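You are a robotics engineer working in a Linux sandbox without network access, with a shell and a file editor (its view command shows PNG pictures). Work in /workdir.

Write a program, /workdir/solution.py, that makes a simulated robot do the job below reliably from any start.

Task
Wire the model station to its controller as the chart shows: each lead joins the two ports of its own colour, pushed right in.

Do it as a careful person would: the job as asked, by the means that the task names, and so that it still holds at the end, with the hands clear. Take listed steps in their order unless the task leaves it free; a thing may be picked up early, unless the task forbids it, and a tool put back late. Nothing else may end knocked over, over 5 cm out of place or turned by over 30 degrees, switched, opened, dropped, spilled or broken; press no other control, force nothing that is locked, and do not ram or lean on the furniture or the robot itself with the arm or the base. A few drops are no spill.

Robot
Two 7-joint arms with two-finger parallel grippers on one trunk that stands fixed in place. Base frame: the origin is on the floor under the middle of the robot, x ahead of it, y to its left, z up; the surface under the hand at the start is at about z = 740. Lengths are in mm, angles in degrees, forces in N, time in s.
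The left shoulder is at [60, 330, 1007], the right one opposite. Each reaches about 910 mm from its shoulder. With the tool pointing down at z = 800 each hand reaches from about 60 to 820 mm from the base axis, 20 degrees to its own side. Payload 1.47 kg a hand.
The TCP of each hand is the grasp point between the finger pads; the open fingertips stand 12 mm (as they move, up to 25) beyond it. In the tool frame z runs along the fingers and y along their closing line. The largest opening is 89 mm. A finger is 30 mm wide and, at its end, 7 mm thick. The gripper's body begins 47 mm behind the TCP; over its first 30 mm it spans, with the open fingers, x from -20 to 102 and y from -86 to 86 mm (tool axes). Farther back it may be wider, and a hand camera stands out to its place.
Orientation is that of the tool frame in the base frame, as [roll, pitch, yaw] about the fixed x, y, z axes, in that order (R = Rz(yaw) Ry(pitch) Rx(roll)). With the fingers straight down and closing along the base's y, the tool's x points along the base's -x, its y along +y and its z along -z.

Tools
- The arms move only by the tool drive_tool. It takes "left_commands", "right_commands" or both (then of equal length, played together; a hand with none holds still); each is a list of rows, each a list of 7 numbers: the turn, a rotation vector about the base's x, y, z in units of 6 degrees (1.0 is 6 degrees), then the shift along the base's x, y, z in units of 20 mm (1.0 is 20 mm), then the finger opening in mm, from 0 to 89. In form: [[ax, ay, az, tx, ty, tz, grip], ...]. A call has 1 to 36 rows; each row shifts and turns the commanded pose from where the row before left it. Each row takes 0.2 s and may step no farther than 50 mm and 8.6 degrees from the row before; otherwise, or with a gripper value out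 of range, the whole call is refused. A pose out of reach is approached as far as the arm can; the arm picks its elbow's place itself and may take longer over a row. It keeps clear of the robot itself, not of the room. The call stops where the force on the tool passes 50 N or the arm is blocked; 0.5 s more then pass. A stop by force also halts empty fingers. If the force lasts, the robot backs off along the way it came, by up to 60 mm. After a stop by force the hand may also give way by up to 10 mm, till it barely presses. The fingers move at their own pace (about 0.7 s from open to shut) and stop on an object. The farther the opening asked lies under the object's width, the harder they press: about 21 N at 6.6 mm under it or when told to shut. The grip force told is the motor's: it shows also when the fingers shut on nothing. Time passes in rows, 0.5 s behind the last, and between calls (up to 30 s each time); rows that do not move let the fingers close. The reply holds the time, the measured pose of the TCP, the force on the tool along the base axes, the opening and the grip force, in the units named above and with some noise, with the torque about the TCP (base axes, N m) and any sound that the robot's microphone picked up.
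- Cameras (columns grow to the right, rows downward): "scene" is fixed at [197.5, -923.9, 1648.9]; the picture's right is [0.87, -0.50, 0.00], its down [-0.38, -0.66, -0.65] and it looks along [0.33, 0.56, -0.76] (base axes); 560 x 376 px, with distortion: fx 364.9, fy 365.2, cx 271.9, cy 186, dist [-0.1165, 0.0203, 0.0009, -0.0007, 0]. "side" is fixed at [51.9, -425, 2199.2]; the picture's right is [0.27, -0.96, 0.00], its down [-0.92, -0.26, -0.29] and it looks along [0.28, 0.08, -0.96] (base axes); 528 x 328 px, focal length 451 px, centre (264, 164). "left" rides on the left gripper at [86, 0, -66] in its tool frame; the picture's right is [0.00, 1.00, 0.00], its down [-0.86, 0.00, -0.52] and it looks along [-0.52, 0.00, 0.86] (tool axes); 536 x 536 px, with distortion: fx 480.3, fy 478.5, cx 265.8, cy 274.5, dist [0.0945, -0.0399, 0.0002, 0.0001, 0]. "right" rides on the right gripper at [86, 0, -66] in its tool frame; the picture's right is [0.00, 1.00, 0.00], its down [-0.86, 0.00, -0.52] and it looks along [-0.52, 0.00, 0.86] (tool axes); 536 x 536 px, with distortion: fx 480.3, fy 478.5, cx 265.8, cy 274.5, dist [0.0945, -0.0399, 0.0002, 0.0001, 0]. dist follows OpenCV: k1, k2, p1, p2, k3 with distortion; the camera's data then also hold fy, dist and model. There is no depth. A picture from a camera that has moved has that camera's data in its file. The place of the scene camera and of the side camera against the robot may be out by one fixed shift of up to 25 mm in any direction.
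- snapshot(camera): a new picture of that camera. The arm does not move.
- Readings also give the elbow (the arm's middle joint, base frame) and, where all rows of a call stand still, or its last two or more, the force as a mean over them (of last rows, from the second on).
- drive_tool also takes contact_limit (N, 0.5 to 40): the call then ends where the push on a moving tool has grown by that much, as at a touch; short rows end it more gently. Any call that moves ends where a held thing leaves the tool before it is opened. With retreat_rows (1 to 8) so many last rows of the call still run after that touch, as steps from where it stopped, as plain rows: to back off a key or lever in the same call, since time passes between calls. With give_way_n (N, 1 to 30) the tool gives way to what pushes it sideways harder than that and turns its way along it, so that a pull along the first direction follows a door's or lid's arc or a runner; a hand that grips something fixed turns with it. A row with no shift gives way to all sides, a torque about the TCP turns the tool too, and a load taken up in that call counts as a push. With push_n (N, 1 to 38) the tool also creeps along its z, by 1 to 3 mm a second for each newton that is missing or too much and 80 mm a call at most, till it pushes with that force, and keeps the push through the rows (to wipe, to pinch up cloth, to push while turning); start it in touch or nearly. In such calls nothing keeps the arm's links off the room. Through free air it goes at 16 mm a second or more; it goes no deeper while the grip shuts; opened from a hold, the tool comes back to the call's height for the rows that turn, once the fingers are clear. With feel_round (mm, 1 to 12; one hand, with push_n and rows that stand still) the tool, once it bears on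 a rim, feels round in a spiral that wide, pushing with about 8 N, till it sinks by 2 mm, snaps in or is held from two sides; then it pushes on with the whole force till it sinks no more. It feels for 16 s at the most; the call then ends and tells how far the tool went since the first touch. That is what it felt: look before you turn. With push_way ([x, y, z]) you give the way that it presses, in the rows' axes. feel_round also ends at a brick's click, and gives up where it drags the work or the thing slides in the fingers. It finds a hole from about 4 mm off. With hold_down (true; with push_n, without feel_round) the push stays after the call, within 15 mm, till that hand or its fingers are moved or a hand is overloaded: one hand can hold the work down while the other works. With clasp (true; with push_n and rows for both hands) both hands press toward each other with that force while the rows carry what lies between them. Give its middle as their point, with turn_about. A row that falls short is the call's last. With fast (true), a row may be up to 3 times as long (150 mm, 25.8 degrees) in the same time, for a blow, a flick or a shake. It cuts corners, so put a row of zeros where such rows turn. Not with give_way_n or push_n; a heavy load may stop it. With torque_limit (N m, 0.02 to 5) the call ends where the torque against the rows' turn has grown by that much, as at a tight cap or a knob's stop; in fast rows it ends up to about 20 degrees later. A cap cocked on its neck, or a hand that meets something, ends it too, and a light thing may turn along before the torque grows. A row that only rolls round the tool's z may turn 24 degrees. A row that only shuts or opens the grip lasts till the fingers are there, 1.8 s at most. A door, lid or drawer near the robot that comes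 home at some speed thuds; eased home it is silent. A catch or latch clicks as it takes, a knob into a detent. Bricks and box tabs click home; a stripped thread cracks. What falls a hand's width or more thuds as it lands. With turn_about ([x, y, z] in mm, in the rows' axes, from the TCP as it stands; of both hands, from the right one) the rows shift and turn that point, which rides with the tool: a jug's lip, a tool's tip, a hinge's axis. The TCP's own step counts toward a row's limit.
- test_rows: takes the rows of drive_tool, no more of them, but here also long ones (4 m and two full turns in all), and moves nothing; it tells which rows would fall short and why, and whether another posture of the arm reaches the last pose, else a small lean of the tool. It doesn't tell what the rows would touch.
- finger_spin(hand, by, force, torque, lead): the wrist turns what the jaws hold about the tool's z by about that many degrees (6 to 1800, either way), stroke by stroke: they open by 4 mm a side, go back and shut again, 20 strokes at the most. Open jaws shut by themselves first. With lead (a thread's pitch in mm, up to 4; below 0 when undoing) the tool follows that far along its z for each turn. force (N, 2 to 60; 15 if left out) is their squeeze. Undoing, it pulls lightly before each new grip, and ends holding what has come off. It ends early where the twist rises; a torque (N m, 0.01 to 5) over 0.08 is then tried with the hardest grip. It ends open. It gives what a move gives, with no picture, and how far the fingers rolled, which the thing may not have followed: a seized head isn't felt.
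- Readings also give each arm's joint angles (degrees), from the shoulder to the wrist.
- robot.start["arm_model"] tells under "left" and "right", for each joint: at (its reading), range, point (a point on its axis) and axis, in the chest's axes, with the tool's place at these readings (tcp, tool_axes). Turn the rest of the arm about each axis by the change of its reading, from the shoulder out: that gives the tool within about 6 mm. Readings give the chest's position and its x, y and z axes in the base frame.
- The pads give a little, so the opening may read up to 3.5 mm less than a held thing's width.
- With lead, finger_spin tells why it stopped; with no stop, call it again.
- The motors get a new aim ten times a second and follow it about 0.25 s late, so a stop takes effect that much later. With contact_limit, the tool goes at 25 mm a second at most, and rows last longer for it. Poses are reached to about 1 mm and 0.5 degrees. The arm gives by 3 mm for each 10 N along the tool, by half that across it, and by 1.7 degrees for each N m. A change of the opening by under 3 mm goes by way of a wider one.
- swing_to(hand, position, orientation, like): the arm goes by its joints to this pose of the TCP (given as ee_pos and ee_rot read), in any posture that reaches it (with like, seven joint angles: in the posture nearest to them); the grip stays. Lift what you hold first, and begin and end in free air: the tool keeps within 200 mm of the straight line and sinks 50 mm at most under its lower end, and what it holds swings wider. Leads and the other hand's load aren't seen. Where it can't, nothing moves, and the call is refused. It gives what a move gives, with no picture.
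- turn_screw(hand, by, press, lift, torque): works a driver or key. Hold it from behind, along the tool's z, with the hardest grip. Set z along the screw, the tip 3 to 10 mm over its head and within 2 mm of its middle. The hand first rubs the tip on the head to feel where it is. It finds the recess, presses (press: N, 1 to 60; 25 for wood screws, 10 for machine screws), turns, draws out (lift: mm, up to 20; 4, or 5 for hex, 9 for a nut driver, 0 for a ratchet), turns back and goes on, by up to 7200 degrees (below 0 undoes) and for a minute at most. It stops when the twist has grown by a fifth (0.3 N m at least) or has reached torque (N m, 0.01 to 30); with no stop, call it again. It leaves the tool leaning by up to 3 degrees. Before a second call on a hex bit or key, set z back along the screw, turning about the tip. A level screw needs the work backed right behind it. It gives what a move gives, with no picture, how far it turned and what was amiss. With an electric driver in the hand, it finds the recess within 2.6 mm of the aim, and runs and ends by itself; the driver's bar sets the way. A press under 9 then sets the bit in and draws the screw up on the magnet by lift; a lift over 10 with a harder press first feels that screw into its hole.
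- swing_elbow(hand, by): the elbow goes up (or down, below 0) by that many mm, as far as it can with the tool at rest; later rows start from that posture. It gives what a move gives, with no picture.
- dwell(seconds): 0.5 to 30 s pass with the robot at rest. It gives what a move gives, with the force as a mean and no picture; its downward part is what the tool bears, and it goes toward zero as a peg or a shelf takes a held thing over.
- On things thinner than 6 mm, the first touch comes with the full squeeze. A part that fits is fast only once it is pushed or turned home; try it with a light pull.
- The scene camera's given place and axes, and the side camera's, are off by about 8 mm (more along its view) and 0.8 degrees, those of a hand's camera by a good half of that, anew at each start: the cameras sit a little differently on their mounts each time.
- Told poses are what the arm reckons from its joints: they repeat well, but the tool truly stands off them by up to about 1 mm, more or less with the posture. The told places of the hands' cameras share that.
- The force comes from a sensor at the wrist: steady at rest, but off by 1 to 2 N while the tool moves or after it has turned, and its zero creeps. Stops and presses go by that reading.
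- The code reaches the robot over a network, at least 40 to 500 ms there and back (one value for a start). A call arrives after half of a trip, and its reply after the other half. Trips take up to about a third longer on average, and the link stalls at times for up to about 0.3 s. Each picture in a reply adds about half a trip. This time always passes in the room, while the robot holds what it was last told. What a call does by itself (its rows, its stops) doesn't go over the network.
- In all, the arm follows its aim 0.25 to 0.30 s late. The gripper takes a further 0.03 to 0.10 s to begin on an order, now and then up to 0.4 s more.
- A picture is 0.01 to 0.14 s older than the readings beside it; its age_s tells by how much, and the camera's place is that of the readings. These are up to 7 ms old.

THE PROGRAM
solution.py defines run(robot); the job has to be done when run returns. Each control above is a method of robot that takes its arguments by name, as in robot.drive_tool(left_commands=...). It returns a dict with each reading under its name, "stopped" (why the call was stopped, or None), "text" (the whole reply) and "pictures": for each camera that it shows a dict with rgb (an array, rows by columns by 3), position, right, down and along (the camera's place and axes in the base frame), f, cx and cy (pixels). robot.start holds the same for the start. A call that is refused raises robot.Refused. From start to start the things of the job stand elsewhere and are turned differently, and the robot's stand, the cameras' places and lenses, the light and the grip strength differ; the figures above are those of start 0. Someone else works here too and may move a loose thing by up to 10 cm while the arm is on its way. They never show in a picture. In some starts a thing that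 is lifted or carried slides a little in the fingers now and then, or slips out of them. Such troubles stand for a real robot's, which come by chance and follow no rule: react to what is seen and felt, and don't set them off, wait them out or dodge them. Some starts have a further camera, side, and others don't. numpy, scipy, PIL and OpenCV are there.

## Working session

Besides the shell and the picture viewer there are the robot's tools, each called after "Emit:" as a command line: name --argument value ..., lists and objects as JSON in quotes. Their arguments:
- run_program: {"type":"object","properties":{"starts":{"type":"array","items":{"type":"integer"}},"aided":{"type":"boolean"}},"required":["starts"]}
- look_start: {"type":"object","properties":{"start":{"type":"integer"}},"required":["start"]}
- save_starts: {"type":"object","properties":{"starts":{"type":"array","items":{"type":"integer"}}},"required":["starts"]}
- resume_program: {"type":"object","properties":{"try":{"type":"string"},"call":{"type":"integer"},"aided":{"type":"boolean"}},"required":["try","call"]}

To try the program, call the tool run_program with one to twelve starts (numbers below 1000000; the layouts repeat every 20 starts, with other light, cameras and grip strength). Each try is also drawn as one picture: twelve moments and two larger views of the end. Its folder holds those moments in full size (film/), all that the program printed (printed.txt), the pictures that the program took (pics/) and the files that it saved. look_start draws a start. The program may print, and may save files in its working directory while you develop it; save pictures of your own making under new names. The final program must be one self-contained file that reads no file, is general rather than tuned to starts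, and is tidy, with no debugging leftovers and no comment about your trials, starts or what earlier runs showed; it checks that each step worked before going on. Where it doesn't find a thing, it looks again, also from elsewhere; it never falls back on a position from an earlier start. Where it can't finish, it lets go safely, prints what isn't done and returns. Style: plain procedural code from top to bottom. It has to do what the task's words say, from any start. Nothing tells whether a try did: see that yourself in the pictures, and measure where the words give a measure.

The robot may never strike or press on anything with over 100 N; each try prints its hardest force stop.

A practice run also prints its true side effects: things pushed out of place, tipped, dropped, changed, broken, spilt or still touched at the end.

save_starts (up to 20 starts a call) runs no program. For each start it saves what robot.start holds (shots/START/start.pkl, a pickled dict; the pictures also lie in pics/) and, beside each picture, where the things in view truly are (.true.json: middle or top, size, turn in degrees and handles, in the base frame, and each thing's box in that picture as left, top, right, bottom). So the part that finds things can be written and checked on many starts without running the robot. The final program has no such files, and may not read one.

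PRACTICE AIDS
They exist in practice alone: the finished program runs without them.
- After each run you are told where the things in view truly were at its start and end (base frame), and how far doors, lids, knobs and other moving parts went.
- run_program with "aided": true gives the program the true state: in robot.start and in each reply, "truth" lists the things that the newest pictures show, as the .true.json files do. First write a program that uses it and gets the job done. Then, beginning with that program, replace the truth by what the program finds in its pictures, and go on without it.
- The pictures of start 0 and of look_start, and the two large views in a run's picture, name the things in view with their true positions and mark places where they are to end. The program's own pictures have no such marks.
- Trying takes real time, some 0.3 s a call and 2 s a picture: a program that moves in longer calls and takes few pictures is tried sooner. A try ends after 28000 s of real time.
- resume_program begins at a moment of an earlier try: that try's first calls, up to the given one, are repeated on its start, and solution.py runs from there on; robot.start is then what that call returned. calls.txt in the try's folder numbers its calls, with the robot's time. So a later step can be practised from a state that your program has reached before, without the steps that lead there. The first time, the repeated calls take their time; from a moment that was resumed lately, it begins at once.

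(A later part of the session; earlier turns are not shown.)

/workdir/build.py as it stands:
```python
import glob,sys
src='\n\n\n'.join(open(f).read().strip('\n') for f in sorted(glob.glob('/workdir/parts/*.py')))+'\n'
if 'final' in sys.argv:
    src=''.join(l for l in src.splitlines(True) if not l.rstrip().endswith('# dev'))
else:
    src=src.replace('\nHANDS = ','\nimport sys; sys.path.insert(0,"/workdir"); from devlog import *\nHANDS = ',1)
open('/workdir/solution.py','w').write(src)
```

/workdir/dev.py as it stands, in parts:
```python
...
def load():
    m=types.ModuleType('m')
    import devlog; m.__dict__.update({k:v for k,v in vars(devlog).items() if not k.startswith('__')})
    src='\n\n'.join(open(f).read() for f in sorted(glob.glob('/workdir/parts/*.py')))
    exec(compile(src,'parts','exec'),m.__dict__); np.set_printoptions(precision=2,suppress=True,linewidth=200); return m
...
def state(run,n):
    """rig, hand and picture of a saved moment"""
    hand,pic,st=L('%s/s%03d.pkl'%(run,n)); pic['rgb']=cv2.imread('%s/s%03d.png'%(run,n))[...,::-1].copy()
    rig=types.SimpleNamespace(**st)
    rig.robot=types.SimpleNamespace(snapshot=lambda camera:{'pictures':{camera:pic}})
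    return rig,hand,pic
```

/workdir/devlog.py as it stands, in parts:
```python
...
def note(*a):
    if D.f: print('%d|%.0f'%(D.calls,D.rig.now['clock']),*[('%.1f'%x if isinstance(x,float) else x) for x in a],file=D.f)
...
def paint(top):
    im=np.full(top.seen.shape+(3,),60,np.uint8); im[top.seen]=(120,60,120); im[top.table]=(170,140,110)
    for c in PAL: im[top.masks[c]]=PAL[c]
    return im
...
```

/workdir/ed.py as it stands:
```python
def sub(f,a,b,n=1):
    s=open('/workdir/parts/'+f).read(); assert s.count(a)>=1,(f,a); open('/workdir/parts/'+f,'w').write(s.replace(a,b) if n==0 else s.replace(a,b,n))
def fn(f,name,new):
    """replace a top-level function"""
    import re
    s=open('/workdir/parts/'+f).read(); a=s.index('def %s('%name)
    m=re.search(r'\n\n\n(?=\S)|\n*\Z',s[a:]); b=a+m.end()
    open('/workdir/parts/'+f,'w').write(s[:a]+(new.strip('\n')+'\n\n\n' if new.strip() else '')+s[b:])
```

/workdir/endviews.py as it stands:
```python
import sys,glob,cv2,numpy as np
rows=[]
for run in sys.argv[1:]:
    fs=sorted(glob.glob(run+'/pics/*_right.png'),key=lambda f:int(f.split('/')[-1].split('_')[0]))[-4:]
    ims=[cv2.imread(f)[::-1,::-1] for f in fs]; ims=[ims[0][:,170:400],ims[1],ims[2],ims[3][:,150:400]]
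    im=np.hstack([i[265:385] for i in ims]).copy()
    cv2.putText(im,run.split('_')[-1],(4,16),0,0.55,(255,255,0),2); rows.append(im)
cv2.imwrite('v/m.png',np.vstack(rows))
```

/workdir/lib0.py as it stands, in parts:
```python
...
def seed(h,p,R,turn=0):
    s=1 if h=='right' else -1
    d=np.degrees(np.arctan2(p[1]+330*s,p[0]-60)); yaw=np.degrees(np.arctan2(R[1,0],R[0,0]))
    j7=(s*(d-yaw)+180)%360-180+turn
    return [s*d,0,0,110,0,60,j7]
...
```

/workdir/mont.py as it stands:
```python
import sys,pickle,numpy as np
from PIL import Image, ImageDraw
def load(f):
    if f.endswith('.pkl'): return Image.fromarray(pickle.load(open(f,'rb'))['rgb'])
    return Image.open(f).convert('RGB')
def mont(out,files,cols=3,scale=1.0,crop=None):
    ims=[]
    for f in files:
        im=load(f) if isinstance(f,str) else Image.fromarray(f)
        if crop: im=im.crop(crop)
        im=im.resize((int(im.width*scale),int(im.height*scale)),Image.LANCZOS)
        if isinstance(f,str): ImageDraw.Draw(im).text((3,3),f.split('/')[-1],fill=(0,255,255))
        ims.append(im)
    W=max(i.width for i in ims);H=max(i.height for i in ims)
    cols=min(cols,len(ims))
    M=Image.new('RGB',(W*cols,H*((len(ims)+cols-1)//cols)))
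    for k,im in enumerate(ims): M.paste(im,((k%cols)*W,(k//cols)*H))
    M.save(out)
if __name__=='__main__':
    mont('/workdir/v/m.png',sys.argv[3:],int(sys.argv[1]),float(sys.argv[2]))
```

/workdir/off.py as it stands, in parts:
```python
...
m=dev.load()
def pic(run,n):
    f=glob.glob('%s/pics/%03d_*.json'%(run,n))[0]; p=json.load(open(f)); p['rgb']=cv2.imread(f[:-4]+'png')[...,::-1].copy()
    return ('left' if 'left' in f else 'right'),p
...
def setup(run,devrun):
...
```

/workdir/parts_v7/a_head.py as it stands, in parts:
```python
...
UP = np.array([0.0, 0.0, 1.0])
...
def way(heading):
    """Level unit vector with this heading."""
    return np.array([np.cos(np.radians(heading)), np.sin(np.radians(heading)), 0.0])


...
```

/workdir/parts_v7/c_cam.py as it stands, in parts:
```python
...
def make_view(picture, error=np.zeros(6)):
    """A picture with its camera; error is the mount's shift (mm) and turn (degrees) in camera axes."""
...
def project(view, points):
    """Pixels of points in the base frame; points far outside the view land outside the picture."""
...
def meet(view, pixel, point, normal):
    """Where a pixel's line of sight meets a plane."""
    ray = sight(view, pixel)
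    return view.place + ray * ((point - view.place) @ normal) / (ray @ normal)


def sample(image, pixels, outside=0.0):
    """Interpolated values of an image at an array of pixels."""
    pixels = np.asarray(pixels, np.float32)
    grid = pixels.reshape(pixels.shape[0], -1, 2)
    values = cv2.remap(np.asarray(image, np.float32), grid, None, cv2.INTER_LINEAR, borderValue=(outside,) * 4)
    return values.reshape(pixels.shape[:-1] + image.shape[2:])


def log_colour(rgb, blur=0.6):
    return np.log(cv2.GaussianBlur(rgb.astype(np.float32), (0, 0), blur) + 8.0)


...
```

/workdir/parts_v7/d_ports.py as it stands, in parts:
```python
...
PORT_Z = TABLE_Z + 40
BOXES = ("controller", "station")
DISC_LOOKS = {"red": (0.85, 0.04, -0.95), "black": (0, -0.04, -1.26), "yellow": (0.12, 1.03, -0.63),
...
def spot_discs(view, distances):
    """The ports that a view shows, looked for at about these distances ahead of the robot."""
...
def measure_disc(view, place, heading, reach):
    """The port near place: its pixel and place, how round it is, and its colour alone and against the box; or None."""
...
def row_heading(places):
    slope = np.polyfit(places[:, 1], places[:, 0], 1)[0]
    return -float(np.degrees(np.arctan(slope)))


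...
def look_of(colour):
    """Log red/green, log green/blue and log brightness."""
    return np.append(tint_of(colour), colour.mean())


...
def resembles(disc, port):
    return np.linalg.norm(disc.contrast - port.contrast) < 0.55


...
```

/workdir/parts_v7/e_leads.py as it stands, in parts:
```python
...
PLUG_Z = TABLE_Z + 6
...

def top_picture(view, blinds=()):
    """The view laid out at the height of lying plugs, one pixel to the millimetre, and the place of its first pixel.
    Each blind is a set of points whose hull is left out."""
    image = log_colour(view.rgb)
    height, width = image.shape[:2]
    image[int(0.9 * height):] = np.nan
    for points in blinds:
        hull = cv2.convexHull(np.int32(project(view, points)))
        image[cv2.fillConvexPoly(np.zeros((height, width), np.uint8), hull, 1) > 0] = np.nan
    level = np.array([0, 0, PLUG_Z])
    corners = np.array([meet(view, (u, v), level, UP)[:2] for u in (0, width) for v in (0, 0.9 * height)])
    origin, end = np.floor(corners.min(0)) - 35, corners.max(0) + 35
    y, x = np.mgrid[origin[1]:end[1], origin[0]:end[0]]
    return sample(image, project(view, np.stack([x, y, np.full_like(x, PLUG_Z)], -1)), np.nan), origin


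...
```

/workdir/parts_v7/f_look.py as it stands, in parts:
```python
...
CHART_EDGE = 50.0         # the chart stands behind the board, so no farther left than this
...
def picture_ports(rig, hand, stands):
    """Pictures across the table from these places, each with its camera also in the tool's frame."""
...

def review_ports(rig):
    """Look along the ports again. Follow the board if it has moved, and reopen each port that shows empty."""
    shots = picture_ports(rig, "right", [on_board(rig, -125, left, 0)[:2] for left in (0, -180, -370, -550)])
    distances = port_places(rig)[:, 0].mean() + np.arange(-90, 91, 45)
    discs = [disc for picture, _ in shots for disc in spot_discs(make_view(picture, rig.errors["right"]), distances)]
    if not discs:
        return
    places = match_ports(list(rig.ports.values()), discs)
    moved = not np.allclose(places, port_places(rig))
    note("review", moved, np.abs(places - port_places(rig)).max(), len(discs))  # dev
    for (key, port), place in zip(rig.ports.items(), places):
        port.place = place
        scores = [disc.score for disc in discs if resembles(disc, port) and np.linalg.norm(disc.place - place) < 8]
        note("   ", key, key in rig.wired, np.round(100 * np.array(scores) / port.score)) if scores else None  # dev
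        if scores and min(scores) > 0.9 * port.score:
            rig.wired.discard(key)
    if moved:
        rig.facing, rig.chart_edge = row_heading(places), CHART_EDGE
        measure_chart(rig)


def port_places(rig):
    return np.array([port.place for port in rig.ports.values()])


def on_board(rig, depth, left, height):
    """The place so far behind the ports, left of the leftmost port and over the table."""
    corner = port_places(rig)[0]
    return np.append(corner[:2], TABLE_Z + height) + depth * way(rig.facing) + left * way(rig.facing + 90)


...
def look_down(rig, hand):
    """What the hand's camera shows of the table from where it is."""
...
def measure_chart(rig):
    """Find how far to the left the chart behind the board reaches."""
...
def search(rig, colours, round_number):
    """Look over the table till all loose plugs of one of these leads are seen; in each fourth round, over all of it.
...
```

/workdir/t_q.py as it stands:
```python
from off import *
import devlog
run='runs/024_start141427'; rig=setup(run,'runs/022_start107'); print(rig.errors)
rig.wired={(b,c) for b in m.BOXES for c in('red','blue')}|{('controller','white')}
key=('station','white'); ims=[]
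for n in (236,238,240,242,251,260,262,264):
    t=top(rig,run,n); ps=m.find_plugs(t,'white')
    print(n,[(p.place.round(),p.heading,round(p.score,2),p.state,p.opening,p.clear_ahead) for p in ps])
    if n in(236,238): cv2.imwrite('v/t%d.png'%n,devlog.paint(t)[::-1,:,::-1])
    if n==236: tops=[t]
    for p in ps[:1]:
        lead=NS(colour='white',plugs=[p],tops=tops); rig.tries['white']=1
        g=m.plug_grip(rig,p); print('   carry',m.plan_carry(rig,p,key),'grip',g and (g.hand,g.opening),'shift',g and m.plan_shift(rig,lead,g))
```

View /workdir/v/m.png

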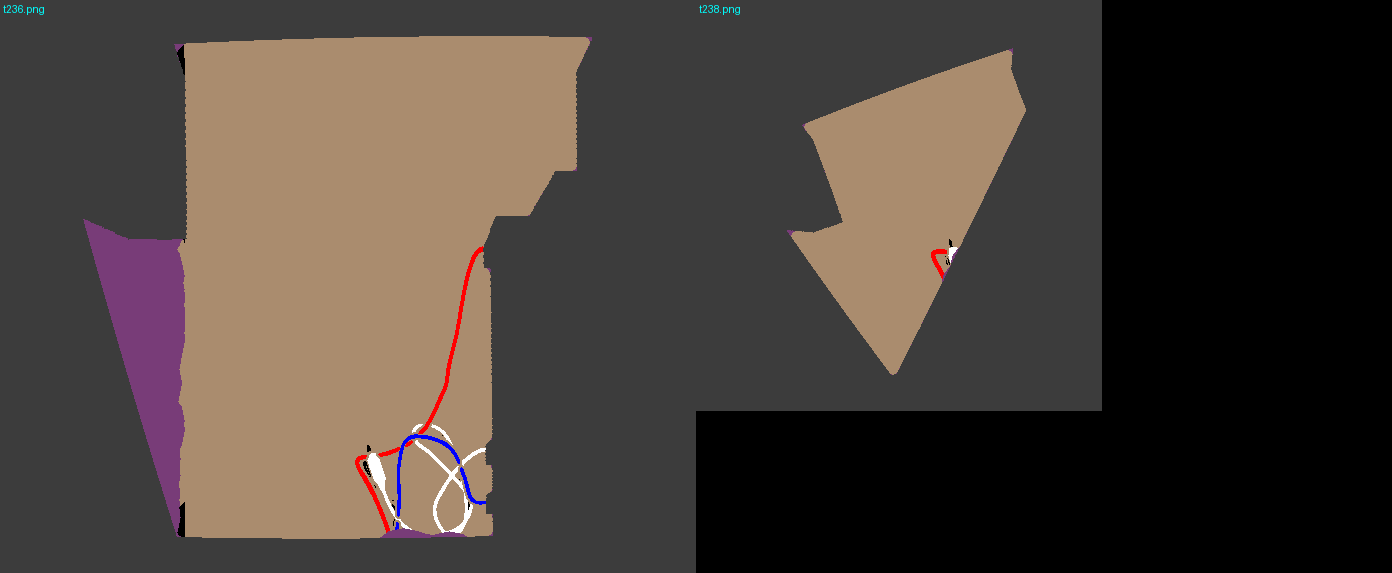

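```bash
cd /workdir && P=runs/024_start123464/pics; awk '$1>=255 && $1<=326 {printf "%s@%.0f:%s ",$1,$2,substr($4,1,2)}' runs/024_start123464/calls.txt; python3 mont.py 4 0.7 $P/270_right.png $P/274_left.png $P/285_left.png $P/300_right.png $P/302_right.png $P/304_right.png $P/517_right.png $P/519_right.png $P/525_right.png $P/544_right.png $P/1026_right.png $P/1028_right.png
```

```text
255@491:dr 256@494:sw 257@497:sw 258@497:sn 259@499:sw 260@499:sn 261@502:sw 262@502:sn 263@503:dr 264@506:dr 265@507:dr 266@510:dr 267@513:dr 268@516:dr 269@520:dr 270@523:dr 271@526:dr 272@528:sw 273@531:dr 274@534:dr 275@538:dr 276@541:dr 277@542:sw 278@542:sn 279@543:dr 280@545:dr 281@552:dr 282@552:dr 283@553:dr 284@554:dr 285@555:dr 286@556:dr 287@556:dr 288@558:dr 289@559:dr 290@560:dr 291@561:dr 292@563:dr 293@564:dr 294@566:sw 295@567:sn 296@569:sw 297@572:sw 298@572:sn 299@576:dr 300@580:sw 301@582:dr 302@582:sn 303@584:dr 304@586:dr 305@586:dr 306@587:dr 307@589:dr 308@593:dr 309@596:dr 310@600:dr 311@603:dr 312@606:dr 313@610:dr 314@613:dr 315@616:dr 316@620:dr 317@620:sw 318@624:dr 319@626:dr 320@631:dr 321@632:dr 322@634:dr 323@635:dr 324@639:sw 325@642:sw 326@642:sn 
```

View /workdir/v/m.png

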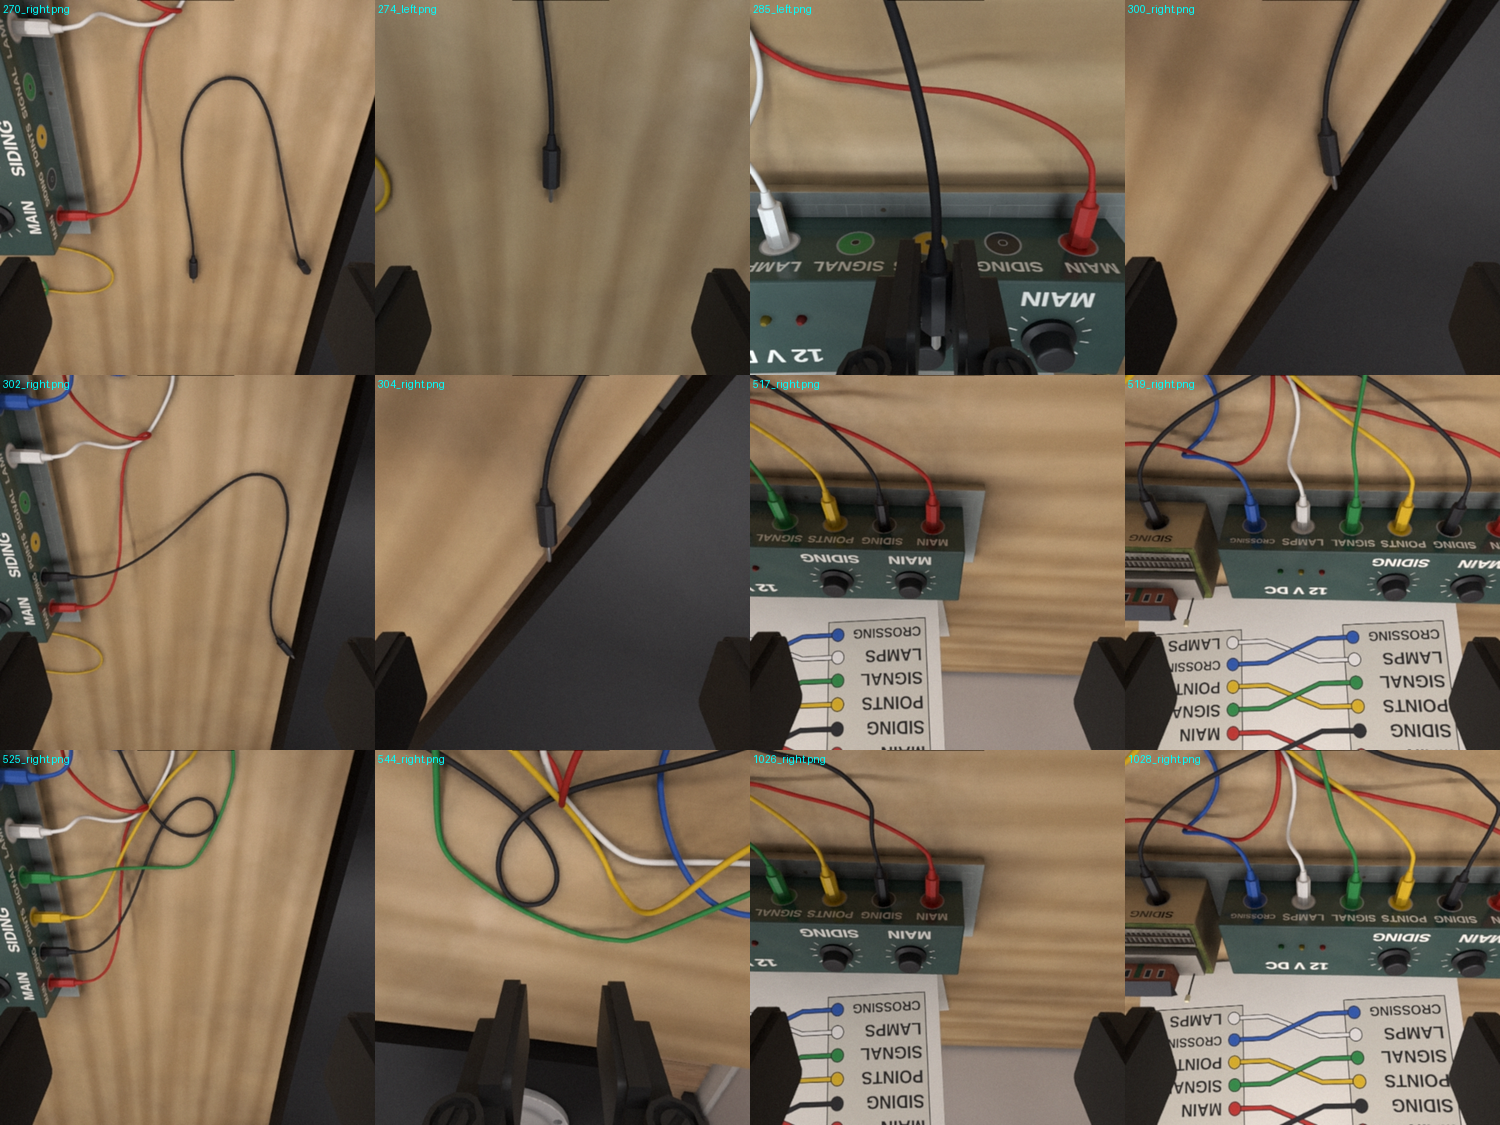

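```bash
cd /workdir && export OPENBLAS_NUM_THREADS=1 && cat > t_r.py <<'E'
from off import *
run='runs/024_start123464'; rig=setup(run,'runs/022_start104'); print(rig.errors)
key=('controller','black'); port=rig.ports[key]; ims=[]
for n in (3,302,517,519,525,1026,1028):
    h,p=pic(run,n); v=m.make_view(p,rig.errors[h]); u=m.project(v,port.place).astype(int)
    im=cv2.getRectSubPix(p['rgb'],(70,90),(float(u[0]),float(u[1]-10))); im=cv2.resize(np.uint8(255*(im/255)**0.6),None,fx=3,fy=3,interpolation=cv2.INTER_CUBIC)[...,::-1].copy()
    cv2.putText(im,str(n),(4,16),0,0.55,(255,255,0),2); ims.append(im)
    d=m.measure_disc(v,port.place,rig.facing,10); print(n,d and (round(d.score,3),m.resembles(d,port),(d.place-port.place).round(1)),port.score)
cv2.imwrite('v/m.png',np.hstack(ims))
E
python3 t_r.py; cat parts/d_ports.py
```

```text
{'right': array([-0.84, -0.02,  4.41, -0.68, -0.12, -0.49]), 'left': array([-0.82, -0.7 , -1.64,  0.64,  0.21, -0.47])}
3 None 0.7404630184173584
302 (0.611, True, array([ 1.8, -1.6,  0. ])) 0.7404630184173584
517 (0.632, True, array([ 4.6, -0. ,  0. ])) 0.7404630184173584
519 (0.612, True, array([2.7, 0.4, 0. ])) 0.7404630184173584
525 (0.588, True, array([ 2.8, -2.2,  0. ])) 0.7404630184173584
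1026 (0.635, True, array([4.4, 0.2, 0. ])) 0.7404630184173584
1028 (0.618, True, array([2.6, 0.6, 0. ])) 0.7404630184173584

# ---------------------------------------------------------------- ports

DISC = 11.0
PORT_Z = TABLE_Z + 40
BOXES = ("controller", "station")
DISC_LOOKS = {"red": (0.85, 0.04, -0.95), "black": (0, -0.04, -1.26), "yellow": (0.12, 1.03, -0.63),
              "green": (-0.65, 0.4, -0.9), "white": (-0.06, -0.14, -0.05), "blue": (-0.35, -0.69, -0.75)}


def face_picture(view, middle, heading, half_width, half_height, scale):
    """The view laid out on the upright plane through middle that faces against the heading."""
    across = np.arange(-half_width, half_width + 1e-6, scale)
    height = np.arange(-half_height, half_height + 1e-6, scale)
    points = middle + across[None, :, None] * way(heading + 90) + height[:, None, None] * UP
    pixels = project(view, points)
    return sample(log_colour(view.rgb), pixels, np.nan), points


def roundness(image, scale, radius):
    """For each pixel, the share of the colour variation around it that depends on the distance alone."""
    unseen = np.isnan(image[..., 0])
    layers = np.nan_to_num(image - np.nanmean(image, (0, 1))).transpose(2, 0, 1)
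    layers = np.concatenate([layers, (layers ** 2).sum(0, keepdims=True), unseen[None]]).astype(np.float32)
    size = int(radius / scale) + 1
    distance = np.hypot(*np.mgrid[-size:size + 1, -size:size + 1]) * scale
    rings = np.array([np.floor(distance) == inner for inner in range(int(radius))], np.float32)
    shares = rings.sum((1, 2)) / rings.sum()
    means = correlate(layers, rings / rings.sum((1, 2), keepdims=True))
    mean = np.tensordot(shares, means, 1)
    explained = np.tensordot(shares, ((means[:, :3] - mean[:3]) ** 2).sum(1), 1)
    score = explained / (mean[3] - (mean[:3] ** 2).sum(0) + 0.01) * (mean[4] < 0.001)
    return np.pad(score[size:-size, size:-size], size)


def spot_discs(view, distances):
    """The ports that a view shows, looked for at about these distances ahead of the robot."""
    spots = []
    for x in distances:
        middle = np.array([x, view.place[1], PORT_Z])
        image, points = face_picture(view, middle, 0, 280, 45, 1.0)
        if np.isnan(image).all():
            continue
        score = roundness(image, 1.0, DISC + 3)
        for row, column in zip(*np.nonzero((score == ndimage.maximum_filter(score, 21)) & (score > 0.4))):
            spots.append((score[row, column], meet(view, project(view, points[row, column]), middle, UP)))
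    kept = []
    for score, place in sorted(spots, key=lambda spot: -spot[0]):
        if all(np.linalg.norm(place - other) > 15 for other in kept):
            kept.append(place)
    return list(filter(None, [measure_disc(view, place, 0, 3) for place in kept]))


def measure_disc(view, place, heading, reach):
    """The port near place: its pixel and place, how round it is, and its colour alone and against the box; or None."""
    scale = 0.5
    half = DISC + 3 + reach
    if np.abs(project(view, place) - view.centre).max() > view.centre.max():
        return None
    image, points = face_picture(view, place, heading, half, half, scale)
    if np.isnan(image).mean() > 0.3:
        return None
    score = roundness(image, scale, DISC + 2)
    row, column = np.unravel_index(score.argmax(), score.shape)
    around = score[row - 1:row + 2, column - 1:column + 2]
    if score.max() < 0.5 or around.size < 9 or around.min() <= 0:
        return None
    rise, shift = [(line[0] - line[2]) / (2 * (line[0] - 2 * line[1] + line[2])) for line in (around[:, 1], around[1])]
    middle = points[row, column] + scale * (rise * UP + shift * way(heading + 90))
    distance = np.linalg.norm(points - middle, axis=2)
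    colour = np.median(image[(distance > 4) & (distance < 8.5)], 0)
    face = np.nanmedian(image[(distance > DISC + 1.5) & (distance < DISC + 3)], 0)
    pixel = project(view, middle)
    return SimpleNamespace(pixel=pixel, place=meet(view, pixel, place, UP), score=float(score.max()),
                           look=look_of(colour), contrast=look_of(colour - face))


def port_row(spots):
    """The largest set of evenly spaced spots on one line across the table, from left to right."""
    spots = np.array(spots).reshape(-1, 3)
    row = []
    for heading in np.arange(-20, 20.1, 1.0):
        depth, across = spots @ way(heading), spots @ way(heading + 90)
        for level in depth:
            near = np.nonzero(np.abs(depth - level) < 9)[0]
            near = near[np.argsort(-across[near])]
            groups = np.split(near, np.nonzero(-np.diff(across[near]) > 18)[0] + 1)
            if len(groups) > len(row):
                row = [spots[group].mean(0) for group in groups]
    if len(row) < 2:
        return np.array(row)
    gaps = cdist(row, row)
    return np.array(row)[np.abs(gaps - np.median(np.diag(gaps, 1))).min(1) < 8]


def row_heading(places):
    slope = np.polyfit(places[:, 1], places[:, 0], 1)[0]
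    return -float(np.degrees(np.arctan(slope)))


def fit_ports(pictures, fingers, error, places, doubt):
    """Adjust the camera's mount error, and the ports' places by about doubt, to all sightings of the ports."""
    prior = places
    for reach in (7, 3):
        heading = row_heading(places)
        discs = [[measure_disc(make_view(picture, error), place, heading, reach) for place in places]
                 for picture in pictures]
        seen = np.array([[disc is not None for disc in row] for row in discs])
        pixels = np.array([disc.pixel for row in discs for disc in row if disc]).reshape(-1, 2)

        def misfit(values):
            points = values[6:].reshape(-1, 3)
            shown = np.array([project(make_view(picture, values[:6]), points) for picture in pictures])
            depth = points @ way(row_heading(points))
            return np.concatenate([(shown[seen] - pixels).ravel() / 0.7, finger_misfit(fingers, values[:6]),
                                   (depth - depth.mean()) / 0.5, (points - prior).ravel() / doubt])

        fit = robust_fit(misfit, np.append(error, places))
        error, places = fit[:6], fit[6:].reshape(-1, 3)
    return error, places, list(zip(*discs))


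def look_of(colour):
    """Log red/green, log green/blue and log brightness."""
    return np.append(tint_of(colour), colour.mean())


def name_ports(places, sightings):
    """Each port under its box and colour; the colours of a box are told apart among themselves."""
    known = np.array([DISC_LOOKS[colour] for colour in COLOURS])
    sightings = [list(filter(None, discs)) for discs in sightings]
    looks = np.array([np.median([disc.look for disc in discs], 0) for discs in sightings])
    ports = {}
    for box, members in zip(BOXES, np.split(np.arange(len(places)), 2)):
        unlike = cdist(looks[members] - looks[members].mean(0), known - known.mean(0), "sqeuclidean")
        for member, index in zip(members, linear_sum_assignment(unlike)[1]):
            ports[box, COLOURS[index]] = SimpleNamespace(
                place=places[member], score=max(disc.score for disc in sightings[member]),
                contrast=np.median([disc.contrast for disc in sightings[member]], 0))
    return ports


def resembles(disc, port):
    return np.linalg.norm(disc.contrast - port.contrast) < 0.55


def match_ports(ports, discs):
    """The ports' places, moved as a whole if the discs show that the board has moved."""
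    places = np.array([port.place for port in ports])
    alike = np.array([[resembles(disc, port) for port in ports] for disc in discs])
    shown = np.array([disc.place for disc in discs])

    def misfit(moved):
        return (np.where(alike, cdist(shown, moved), np.inf).min(1).clip(max=8) ** 2).sum()

    options = [(places - places[port]) @ turn("z", angle).T + shown[disc]
               for angle in sorted(np.arange(-30, 30.1, 0.5), key=abs) for disc, port in np.argwhere(alike)]
    best = min([places] + options, key=misfit)
    return best if misfit(best) < 0.5 * misfit(places) - 20 else places
```

View /workdir/v/m.png

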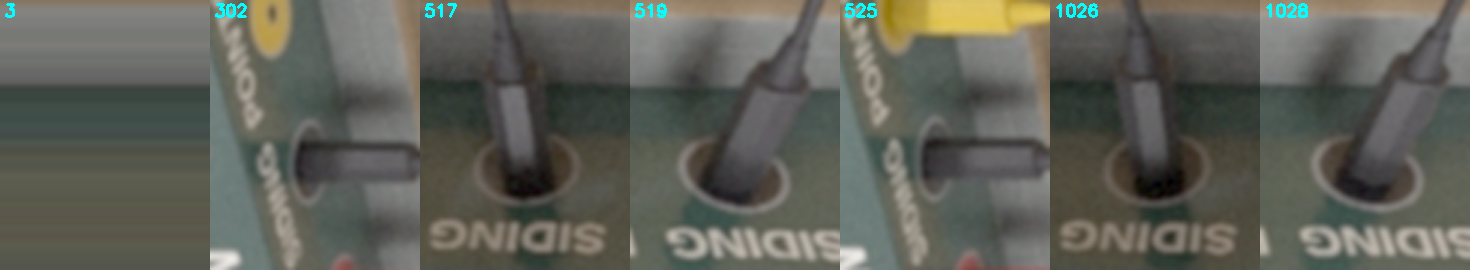

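```bash
cd /workdir && cat runs/0{11,18,19,22}_start*/log.txt | grep -E "^[0-9]+\|[0-9]+ +\('" | sed -E "s/^[0-9|]+ +//" | python3 -c "
import sys,re,collections
d=collections.defaultdict(list)
for l in sys.stdin:
    g=re.match(r\"\('(\w+)', '(\w+)'\) (\w+) \[(.*)\]\",l)
    d[g[3],g[1][:4],g[2]].append(int(min(float(x) for x in g[4].split())))
for k in sorted(d): print(k,len(d[k]),sorted(d[k],reverse=k[0]=='True')[:14])
"; grep -l "heard: pop" runs/*/log.txt; grep -h "heard:" runs/*/log.txt | sed -E 's/.*(heard:[^]]*).*/\1/' | sort | uniq -c | sort -rn | head
```

```text
('False', 'cont', 'black') 2 [91, 96]
('False', 'cont', 'green') 2 [89, 100]
('False', 'cont', 'yellow') 2 [93, 99]
('False', 'stat', 'black') 3 [68, 94, 98]
('False', 'stat', 'green') 2 [96, 99]
('False', 'stat', 'red') 1 [99]
('False', 'stat', 'white') 1 [93]
('False', 'stat', 'yellow') 5 [84, 95, 95, 95, 97]
('True', 'cont', 'black') 30 [88, 86, 81, 79, 78, 77, 77, 77, 75, 73, 72, 72, 71, 71]
('True', 'cont', 'red') 11 [66, 62, 62, 62, 61, 60, 60, 59, 59, 59, 58]
('True', 'cont', 'yellow') 5 [58, 57, 56, 55, 55]
('True', 'stat', 'black') 31 [77, 74, 74, 74, 74, 74, 73, 73, 73, 72, 71, 71, 71, 71]
('True', 'stat', 'blue') 34 [66, 64, 64, 62, 62, 62, 61, 61, 61, 61, 61, 61, 60, 60]
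('True', 'stat', 'green') 32 [72, 71, 70, 68, 67, 67, 66, 66, 65, 65, 64, 64, 64, 64]
('True', 'stat', 'red') 33 [71, 69, 69, 67, 67, 67, 67, 66, 66, 66, 66, 66, 66, 66]
('True', 'stat', 'yellow') 28 [67, 65, 63, 63, 62, 61, 59, 59, 59, 59, 58, 58, 58, 58]
runs/019_start108/log.txt
     25 heard: snap'
     21 heard: snap', 'stopped in row 3 (right hand): it sank and bears again, or is held from two sides; the commanded pose is now the measured one'
     14 heard: snap', 'stopped in row 3 (left hand): it sank and bears again, or is held from two sides; the commanded pose is now the measured one'
      3 heard: thud'
      1 heard: thud, thud'
      1 heard: pop'
```

```bash
cd /workdir && export OPENBLAS_NUM_THREADS=1 && cat > t_s.py <<'E'
import glob,re,collections,numpy as np,dev
m=dev.load()
def stands_out(view,place,facing):
    pts=np.array([[place-out*m.way(facing)+side*m.way(facing+90) for out in range(14,30,2)] for side in (-15,-12,-3,0,3,12,15)])
    s=m.sample(m.log_colour(view.rgb),m.project(view,pts),np.nan)
    mid=s[2:5]; 
    d=[np.linalg.norm(mid-x.mean(0),axis=2).mean() for x in (s[:2],s[5:])]
    return min(d)
d=collections.defaultdict(list)
for run in sorted(glob.glob('runs/0*_start*')):
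    if run[5:8] not in('011','018','019','022'): continue
    ns=sorted(int(re.search(r's(\d+).pkl',f)[1]) for f in glob.glob(run+'/s[0-9]*.pkl'))
    rig0,_,_=dev.state(run,ns[12]); rig1,_,_=dev.state(run,ns[-1])
    for n in ns[:5]+ns[-4:]:
        r,h,p=dev.state(run,n)
        rig=rig0 if n<30 else rig1
        if not np.allclose(m.port_places(rig0),m.port_places(rig1)) and n>30: continue
        v=m.make_view(p,rig.errors[h])
        for key,port in rig.ports.items():
            if abs((port.place-v.place)@m.way(rig.facing+90))>115: continue
            x=stands_out(v,port.place,rig.facing)
            if np.isfinite(x): d[key in r.wired,key[0][:4],key[1]].append((round(x,2),run[5:],n))
for k in sorted(d): s=sorted(d[k],reverse=not k[0]); print(k,len(s),[x[0] for x in s[:9]],s[0][1:],s[1][1:])
E
python3 t_s.py
```

```text
(False, 'cont', 'black') 36 [0.18, 0.14, 0.09, 0.09, 0.08, 0.08, 0.08, 0.07, 0.07] ('019_start93', 5) ('011_start1012', 5)
(False, 'cont', 'blue') 35 [0.13, 0.13, 0.12, 0.09, 0.08, 0.08, 0.08, 0.07, 0.07] ('011_start56', 5) ('011_start48', 7)
(False, 'cont', 'green') 35 [0.68, 0.26, 0.09, 0.08, 0.08, 0.08, 0.08, 0.08, 0.07] ('011_start1012', 7) ('011_start1012', 5)
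(False, 'cont', 'red') 40 [0.38, 0.14, 0.13, 0.11, 0.11, 0.1, 0.09, 0.09, 0.09] ('019_start93', 3) ('019_start93', 5)
(False, 'cont', 'white') 40 [0.52, 0.12, 0.11, 0.1, 0.09, 0.09, 0.09, 0.08, 0.08] ('011_start1012', 7) ('019_start93', 5)
(False, 'cont', 'yellow') 40 [0.18, 0.14, 0.13, 0.1, 0.08, 0.07, 0.07, 0.06, 0.06] ('011_start1012', 5) ('022_start107', 5)
(False, 'stat', 'black') 37 [0.12, 0.11, 0.11, 0.1, 0.1, 0.1, 0.09, 0.09, 0.07] ('019_start148', 9) ('022_start188', 9)
(False, 'stat', 'blue') 39 [0.13, 0.12, 0.09, 0.09, 0.08, 0.08, 0.08, 0.07, 0.07] ('011_start1015', 9) ('022_start115', 9)
(False, 'stat', 'green') 39 [0.13, 0.13, 0.1, 0.1, 0.09, 0.08, 0.08, 0.08, 0.08] ('022_start107', 9) ('011_start47', 9)
(False, 'stat', 'red') 41 [0.12, 0.12, 0.08, 0.08, 0.08, 0.08, 0.08, 0.07, 0.06] ('019_start93', 7) ('018_start88', 9)
(False, 'stat', 'white') 37 [0.15, 0.13, 0.12, 0.11, 0.1, 0.1, 0.09, 0.09, 0.08] ('011_start48', 11) ('018_start88', 11)
(False, 'stat', 'yellow') 49 [0.11, 0.1, 0.1, 0.09, 0.08, 0.08, 0.08, 0.07, 0.07] ('011_start1012', 9) ('022_start107', 9)
(True, 'cont', 'black') 30 [0.01, 0.6, 0.65, 0.66, 0.66, 0.66, 0.66, 0.67, 0.68] ('011_start1011', 1073) ('022_start119', 481)
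(True, 'cont', 'blue') 30 [0.03, 1.36, 1.48, 1.51, 1.52, 1.53, 1.55, 1.62, 1.64] ('011_start1011', 1075) ('022_start115', 502)
(True, 'cont', 'green') 30 [0.01, 0.99, 1.04, 1.05, 1.05, 1.07, 1.08, 1.09, 1.09] ('011_start1011', 1075) ('018_start81', 440)
(True, 'cont', 'red') 30 [0.01, 1.33, 1.35, 1.35, 1.37, 1.41, 1.42, 1.42, 1.43] ('011_start1011', 1073) ('022_start119', 481)
(True, 'cont', 'white') 30 [0.03, 2.23, 2.4, 2.45, 2.46, 2.46, 2.47, 2.48, 2.49] ('011_start1011', 1075) ('022_start115', 502)
(True, 'cont', 'yellow') 60 [0.01, 0.01, 1.7, 1.82, 1.83, 1.83, 1.84, 1.84, 1.86] ('011_start1011', 1073) ('011_start1011', 1075)
(True, 'stat', 'black') 30 [0.01, 0.4, 0.42, 0.42, 0.43, 0.44, 0.45, 0.46, 0.46] ('011_start1011', 1077) ('011_start48', 350)
(True, 'stat', 'blue') 30 [0.02, 0.95, 0.95, 0.97, 0.97, 0.97, 0.97, 0.98, 0.98] ('011_start1011', 1079) ('019_start90', 458)
(True, 'stat', 'green') 30 [0.04, 0.65, 0.68, 0.69, 0.69, 0.69, 0.7, 0.71, 0.73] ('011_start1011', 1077) ('022_start119', 485)
(True, 'stat', 'red') 30 [0.01, 0.77, 0.78, 0.79, 0.8, 0.81, 0.81, 0.81, 0.82] ('011_start1011', 1077) ('018_start87', 440)
(True, 'stat', 'white') 30 [0.02, 1.31, 1.35, 1.39, 1.39, 1.4, 1.45, 1.48, 1.53] ('011_start1011', 1079) ('011_start1014', 991)
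(True, 'stat', 'yellow') 54 [1.03, 1.03, 1.04, 1.05, 1.05, 1.06, 1.09, 1.1, 1.11] ('018_start81', 444) ('019_start90', 458)
```

```bash
cd /workdir && export OPENBLAS_NUM_THREADS=1 && cp -r parts parts_v8 && python3 - <<'E'
from ed import *
fn('e_leads.py','top_picture','''def top_picture(view, blinds):
    """The view laid out at the height of lying plugs, one pixel to the millimetre, and the place of its first pixel.
    Each blind is a set of points round a body; what that body hides from the camera is left out."""
    image = log_colour(view.rgb)
    height, width = image.shape[:2]
    image[int(0.9 * height):] = np.nan
    level = np.array([0, 0, PLUG_Z])
    corners = np.array([meet(view, (u, v), level, UP)[:2] for u in (0, width) for v in (0, 0.9 * height)])
    origin, end = np.floor(corners.min(0)) - 35, corners.max(0) + 35
    y, x = np.mgrid[origin[1]:end[1], origin[0]:end[0]]
    image = sample(image, project(view, np.stack([x, y, np.full_like(x, PLUG_Z)], -1)), np.nan)
    for points in blinds:
        rays = points - view.place
        hidden = view.place[:2] + rays[:, :2] * (view.place[2] - PLUG_Z) / np.maximum(-rays[:, 2:], 10)
        hull = cv2.convexHull(np.int32(np.round(hidden - origin)))
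        image[cv2.fillConvexPoly(np.zeros(x.shape, np.uint8), hull, 1) > 0] = np.nan
    return image, origin
''')
sub('d_ports.py','''                place=places[member], score=max(disc.score for disc in sightings[member]),
                contrast=np.median([disc.contrast for disc in sightings[member]], 0))''','''                place=places[member], contrast=np.median([disc.contrast for disc in sightings[member]], 0))''')
sub('d_ports.py','''    return SimpleNamespace(pixel=pixel, place=meet(view, pixel, place, UP), score=float(score.max()),
                           look=look_of(colour), contrast=look_of(colour - face))''','''    return SimpleNamespace(pixel=pixel, place=meet(view, pixel, place, UP),
                           look=look_of(colour), contrast=look_of(colour - face))''')
sub('d_ports.py','its pixel and place, how round it is, and its colour alone','its pixel and place, and its colour alone')
sub('d_ports.py','''def match_ports(''','''def shows_empty(view, place, heading):
    """Whether the strip in front of a port, where its plug would be, looks like what lies to one side of it."""
    points = [[place - out * way(heading) + side * way(heading + 90) for out in range(14, 30, 2)]
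              for side in (-15, -12, -3, 0, 3, 12, 15)]
    right, middle, left = np.split(sample(log_colour(view.rgb), project(view, points), np.nan), [2, 5])
    return any(np.linalg.norm(middle - beside.mean(0), axis=2).mean() < 0.27 for beside in (right, left))


def match_ports(''')
fn('f_look.py','review_ports','''def review_ports(rig):
    """Look along the ports again. Follow the board if it has moved, and reopen each port that shows empty."""
    shots = picture_ports(rig, "right", [on_board(rig, -125, left, 0)[:2] for left in (0, -180, -370, -550)])
    views = [make_view(picture, rig.errors["right"]) for picture, _ in shots]
    distances = port_places(rig)[:, 0].mean() + np.arange(-90, 91, 45)
    discs = [disc for view in views for disc in spot_discs(view, distances)]
    if not discs:
        return
    places = match_ports(list(rig.ports.values()), discs)
    moved = not np.allclose(places, port_places(rig))
    note("review", moved, np.abs(places - port_places(rig)).max(), len(discs))  # dev
    for (key, port), place in zip(rig.ports.items(), places):
        port.place = place
        nearest = min(views, key=lambda view: np.linalg.norm(view.place - place))
        found = any(resembles(disc, port) and np.linalg.norm(disc.place - place) < 8 for disc in discs)
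        if found and shows_empty(nearest, place, row_heading(places)):
            note("    empty", key, key in rig.wired)  # dev
            rig.wired.discard(key)
    if moved:
        rig.facing, rig.chart_edge = row_heading(places), CHART_EDGE
        measure_chart(rig)
''')
E
grep -n "\.score" parts/[c-df]*.py | grep -v plug
cat > t_t.py <<'E'
import glob,re,numpy as np,dev,devlog,cv2,random
m=dev.load(); o=dev.load()
src=open('parts_v8/e_leads.py').read(); exec(src,o.__dict__)
random.seed(1); fs=[f for f in sorted(glob.glob('runs/0[12][1289]_start*/t[0-9]*.png'))]; random.shuffle(fs); res=[]
for f in fs[:260]:
    run=f.rsplit('/',1)[0]; n=int(re.search(r't(\d+).png',f)[1])
    rig,h,p=dev.state(run,n); a=o.look_down(rig,h); b=m.look_down(rig,h)
    gained=b.seen&~a.seen; lost=a.seen&~b.seen
    res.append((int((gained&(b.masks['black']|~b.table)).sum()),int(gained.sum()),int(lost.sum()),int(b.masks['black'].sum()-a.masks['black'].sum()),run,n))
for k in (0,1,2,3): print(sorted(res,key=lambda r:-r[k])[:5])
ims=[]
for r in sorted(res,key=lambda r:-r[0])[:2]+sorted(res,key=lambda r:-r[3])[:2]:
    rig,h,p=dev.state(r[4],r[5]); ims.append(np.vstack([cv2.resize(x,(350,350)) for x in (p['rgb'],devlog.paint(o.look_down(rig,h))[::-1],devlog.paint(m.look_down(rig,h))[::-1])]))
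cv2.imwrite('v/m.png',np.hstack(ims)[...,::-1])
E
python3 t_t.py; python3 t_q.py
```

```text
[(2648, 17764, 5, 690, 'runs/011_start1011', 435), (2113, 2489, 47, 0, 'runs/019_start108', 343), (558, 4227, 46, 137, 'runs/019_start93', 413), (517, 769, 69, 2, 'runs/011_start1015', 363), (502, 1109, 13, 0, 'runs/011_start1012', 987)]
[(2648, 17764, 5, 690, 'runs/011_start1011', 435), (75, 10110, 43, 6, 'runs/022_start141', 154), (74, 9404, 9, 0, 'runs/018_start101', 151), (442, 6577, 18, -6, 'runs/018_start81', 150), (364, 6126, 3, 81, 'runs/011_start1015', 644)]
[(385, 430, 241, 0, 'runs/018_start101', 126), (250, 286, 228, 0, 'runs/018_start101', 23), (101, 337, 218, 0, 'runs/018_start121', 223), (293, 338, 213, 0, 'runs/011_start47', 23), (81, 369, 204, 0, 'runs/018_start81', 227)]
[(2648, 17764, 5, 690, 'runs/011_start1011', 435), (336, 469, 68, 158, 'runs/019_start128', 409), (558, 4227, 46, 137, 'runs/019_start93', 413), (364, 6126, 3, 81, 'runs/011_start1015', 644), (194, 392, 50, 81, 'runs/019_start128', 256)]
{'right': array([ 8.27,  0.91,  1.86, -0.06, -0.68, -0.02]), 'left': array([-1.1 , -1.24, -4.75, -0.05,  0.19, -0.22])}
236 [(array([ 380., -333.,  746.]), 109.0, 0.86, 1, 20, True)]
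   carry namespace(hand='right', start=109.0, end=0.4757640175421045, side=1) grip ('right', 20) shift namespace(end=array([ 332.2 , -264.58,  815.  ]))
238 [(array([ 378., -332.,  746.]), 108.0, 0.87, 1, 20, True)]
   carry namespace(hand='right', start=108.0, end=0.4757640175421045, side=1) grip ('right', 20) shift namespace(end=array([ 332.2 , -264.58,  815.  ]))
240 [(array([ 378., -332.,  746.]), 108.0, 0.86, 1, 20, True)]
   carry namespace(hand='right', start=108.0, end=0.4757640175421045, side=1) grip ('right', 20) shift namespace(end=array([ 332.2 , -264.58,  815.  ]))
242 []
251 []
260 [(array([ 380., -332.,  746.]), 111.0, 0.85, 1, 20, True)]
   carry namespace(hand='right', start=111.0, end=0.4757640175421045, side=1) grip ('right', 20) shift namespace(end=array([ 332.2 , -264.58,  815.  ]))
262 [(array([ 378., -332.,  746.]), 108.0, 0.87, 1, 20, True)]
   carry namespace(hand='right', start=108.0, end=0.4757640175421045, side=1) grip ('right', 20) shift namespace(end=array([ 332.2 , -264.58,  815.  ]))
264 [(array([ 378., -332.,  746.]), 108.0, 0.86, 1, 20, True)]
   carry namespace(hand='right', start=108.0, end=0.4757640175421045, side=1) grip ('right', 20) shift namespace(end=array([ 332.2 , -264.58,  815.  ]))
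```

View /workdir/v/m.png

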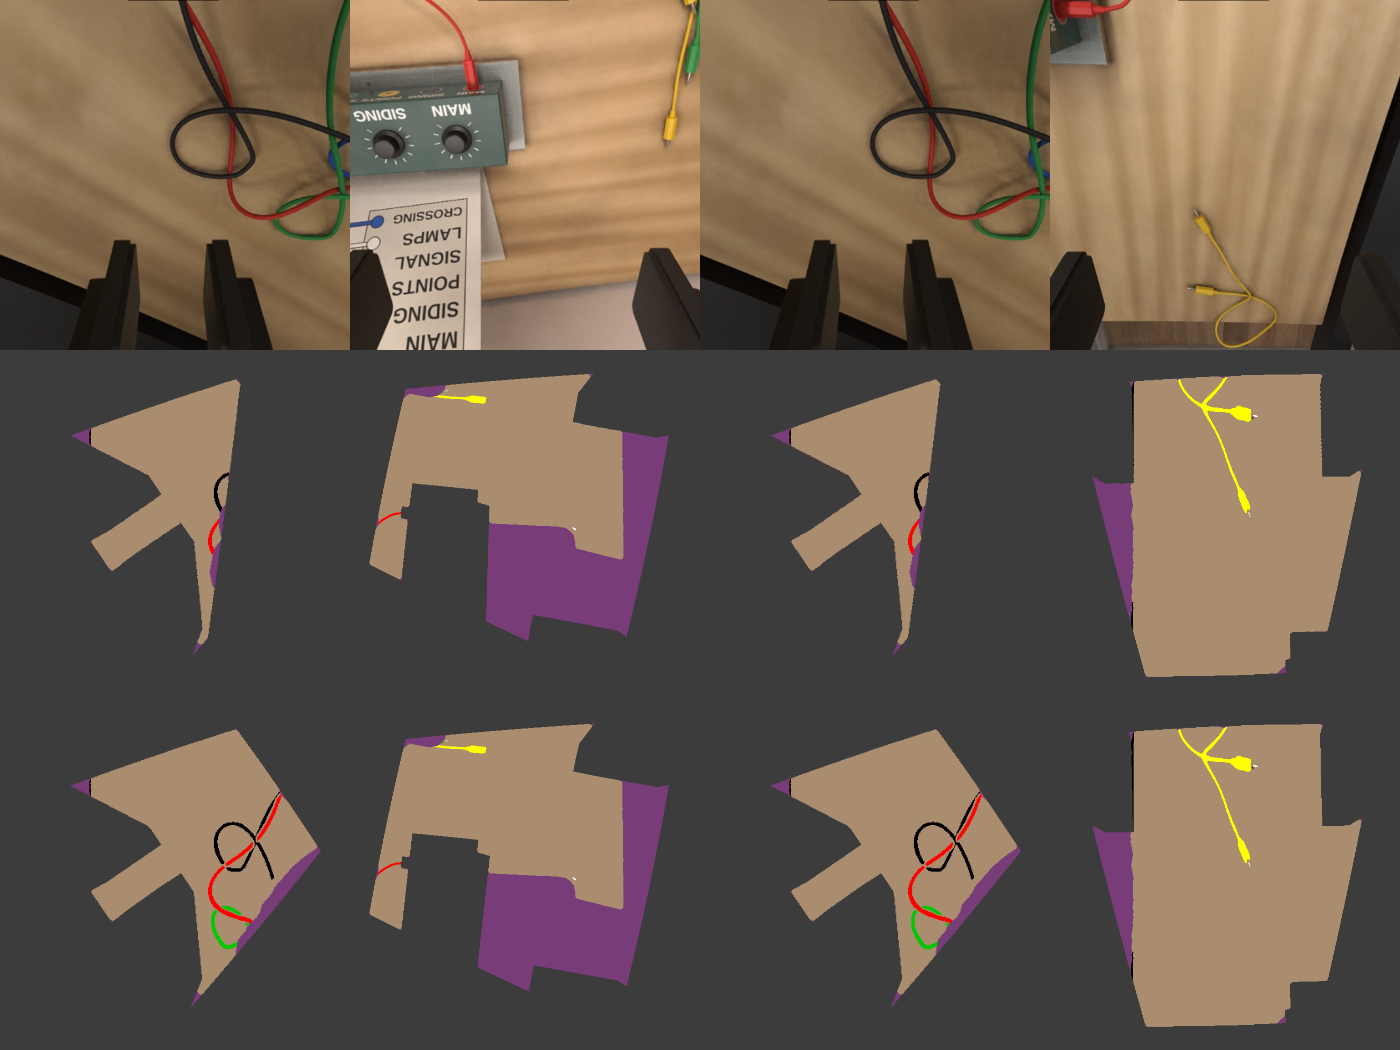

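```bash
cd /workdir && export OPENBLAS_NUM_THREADS=1
python3 build.py && python3 -c "import solution"
```

```text
(no output)
```

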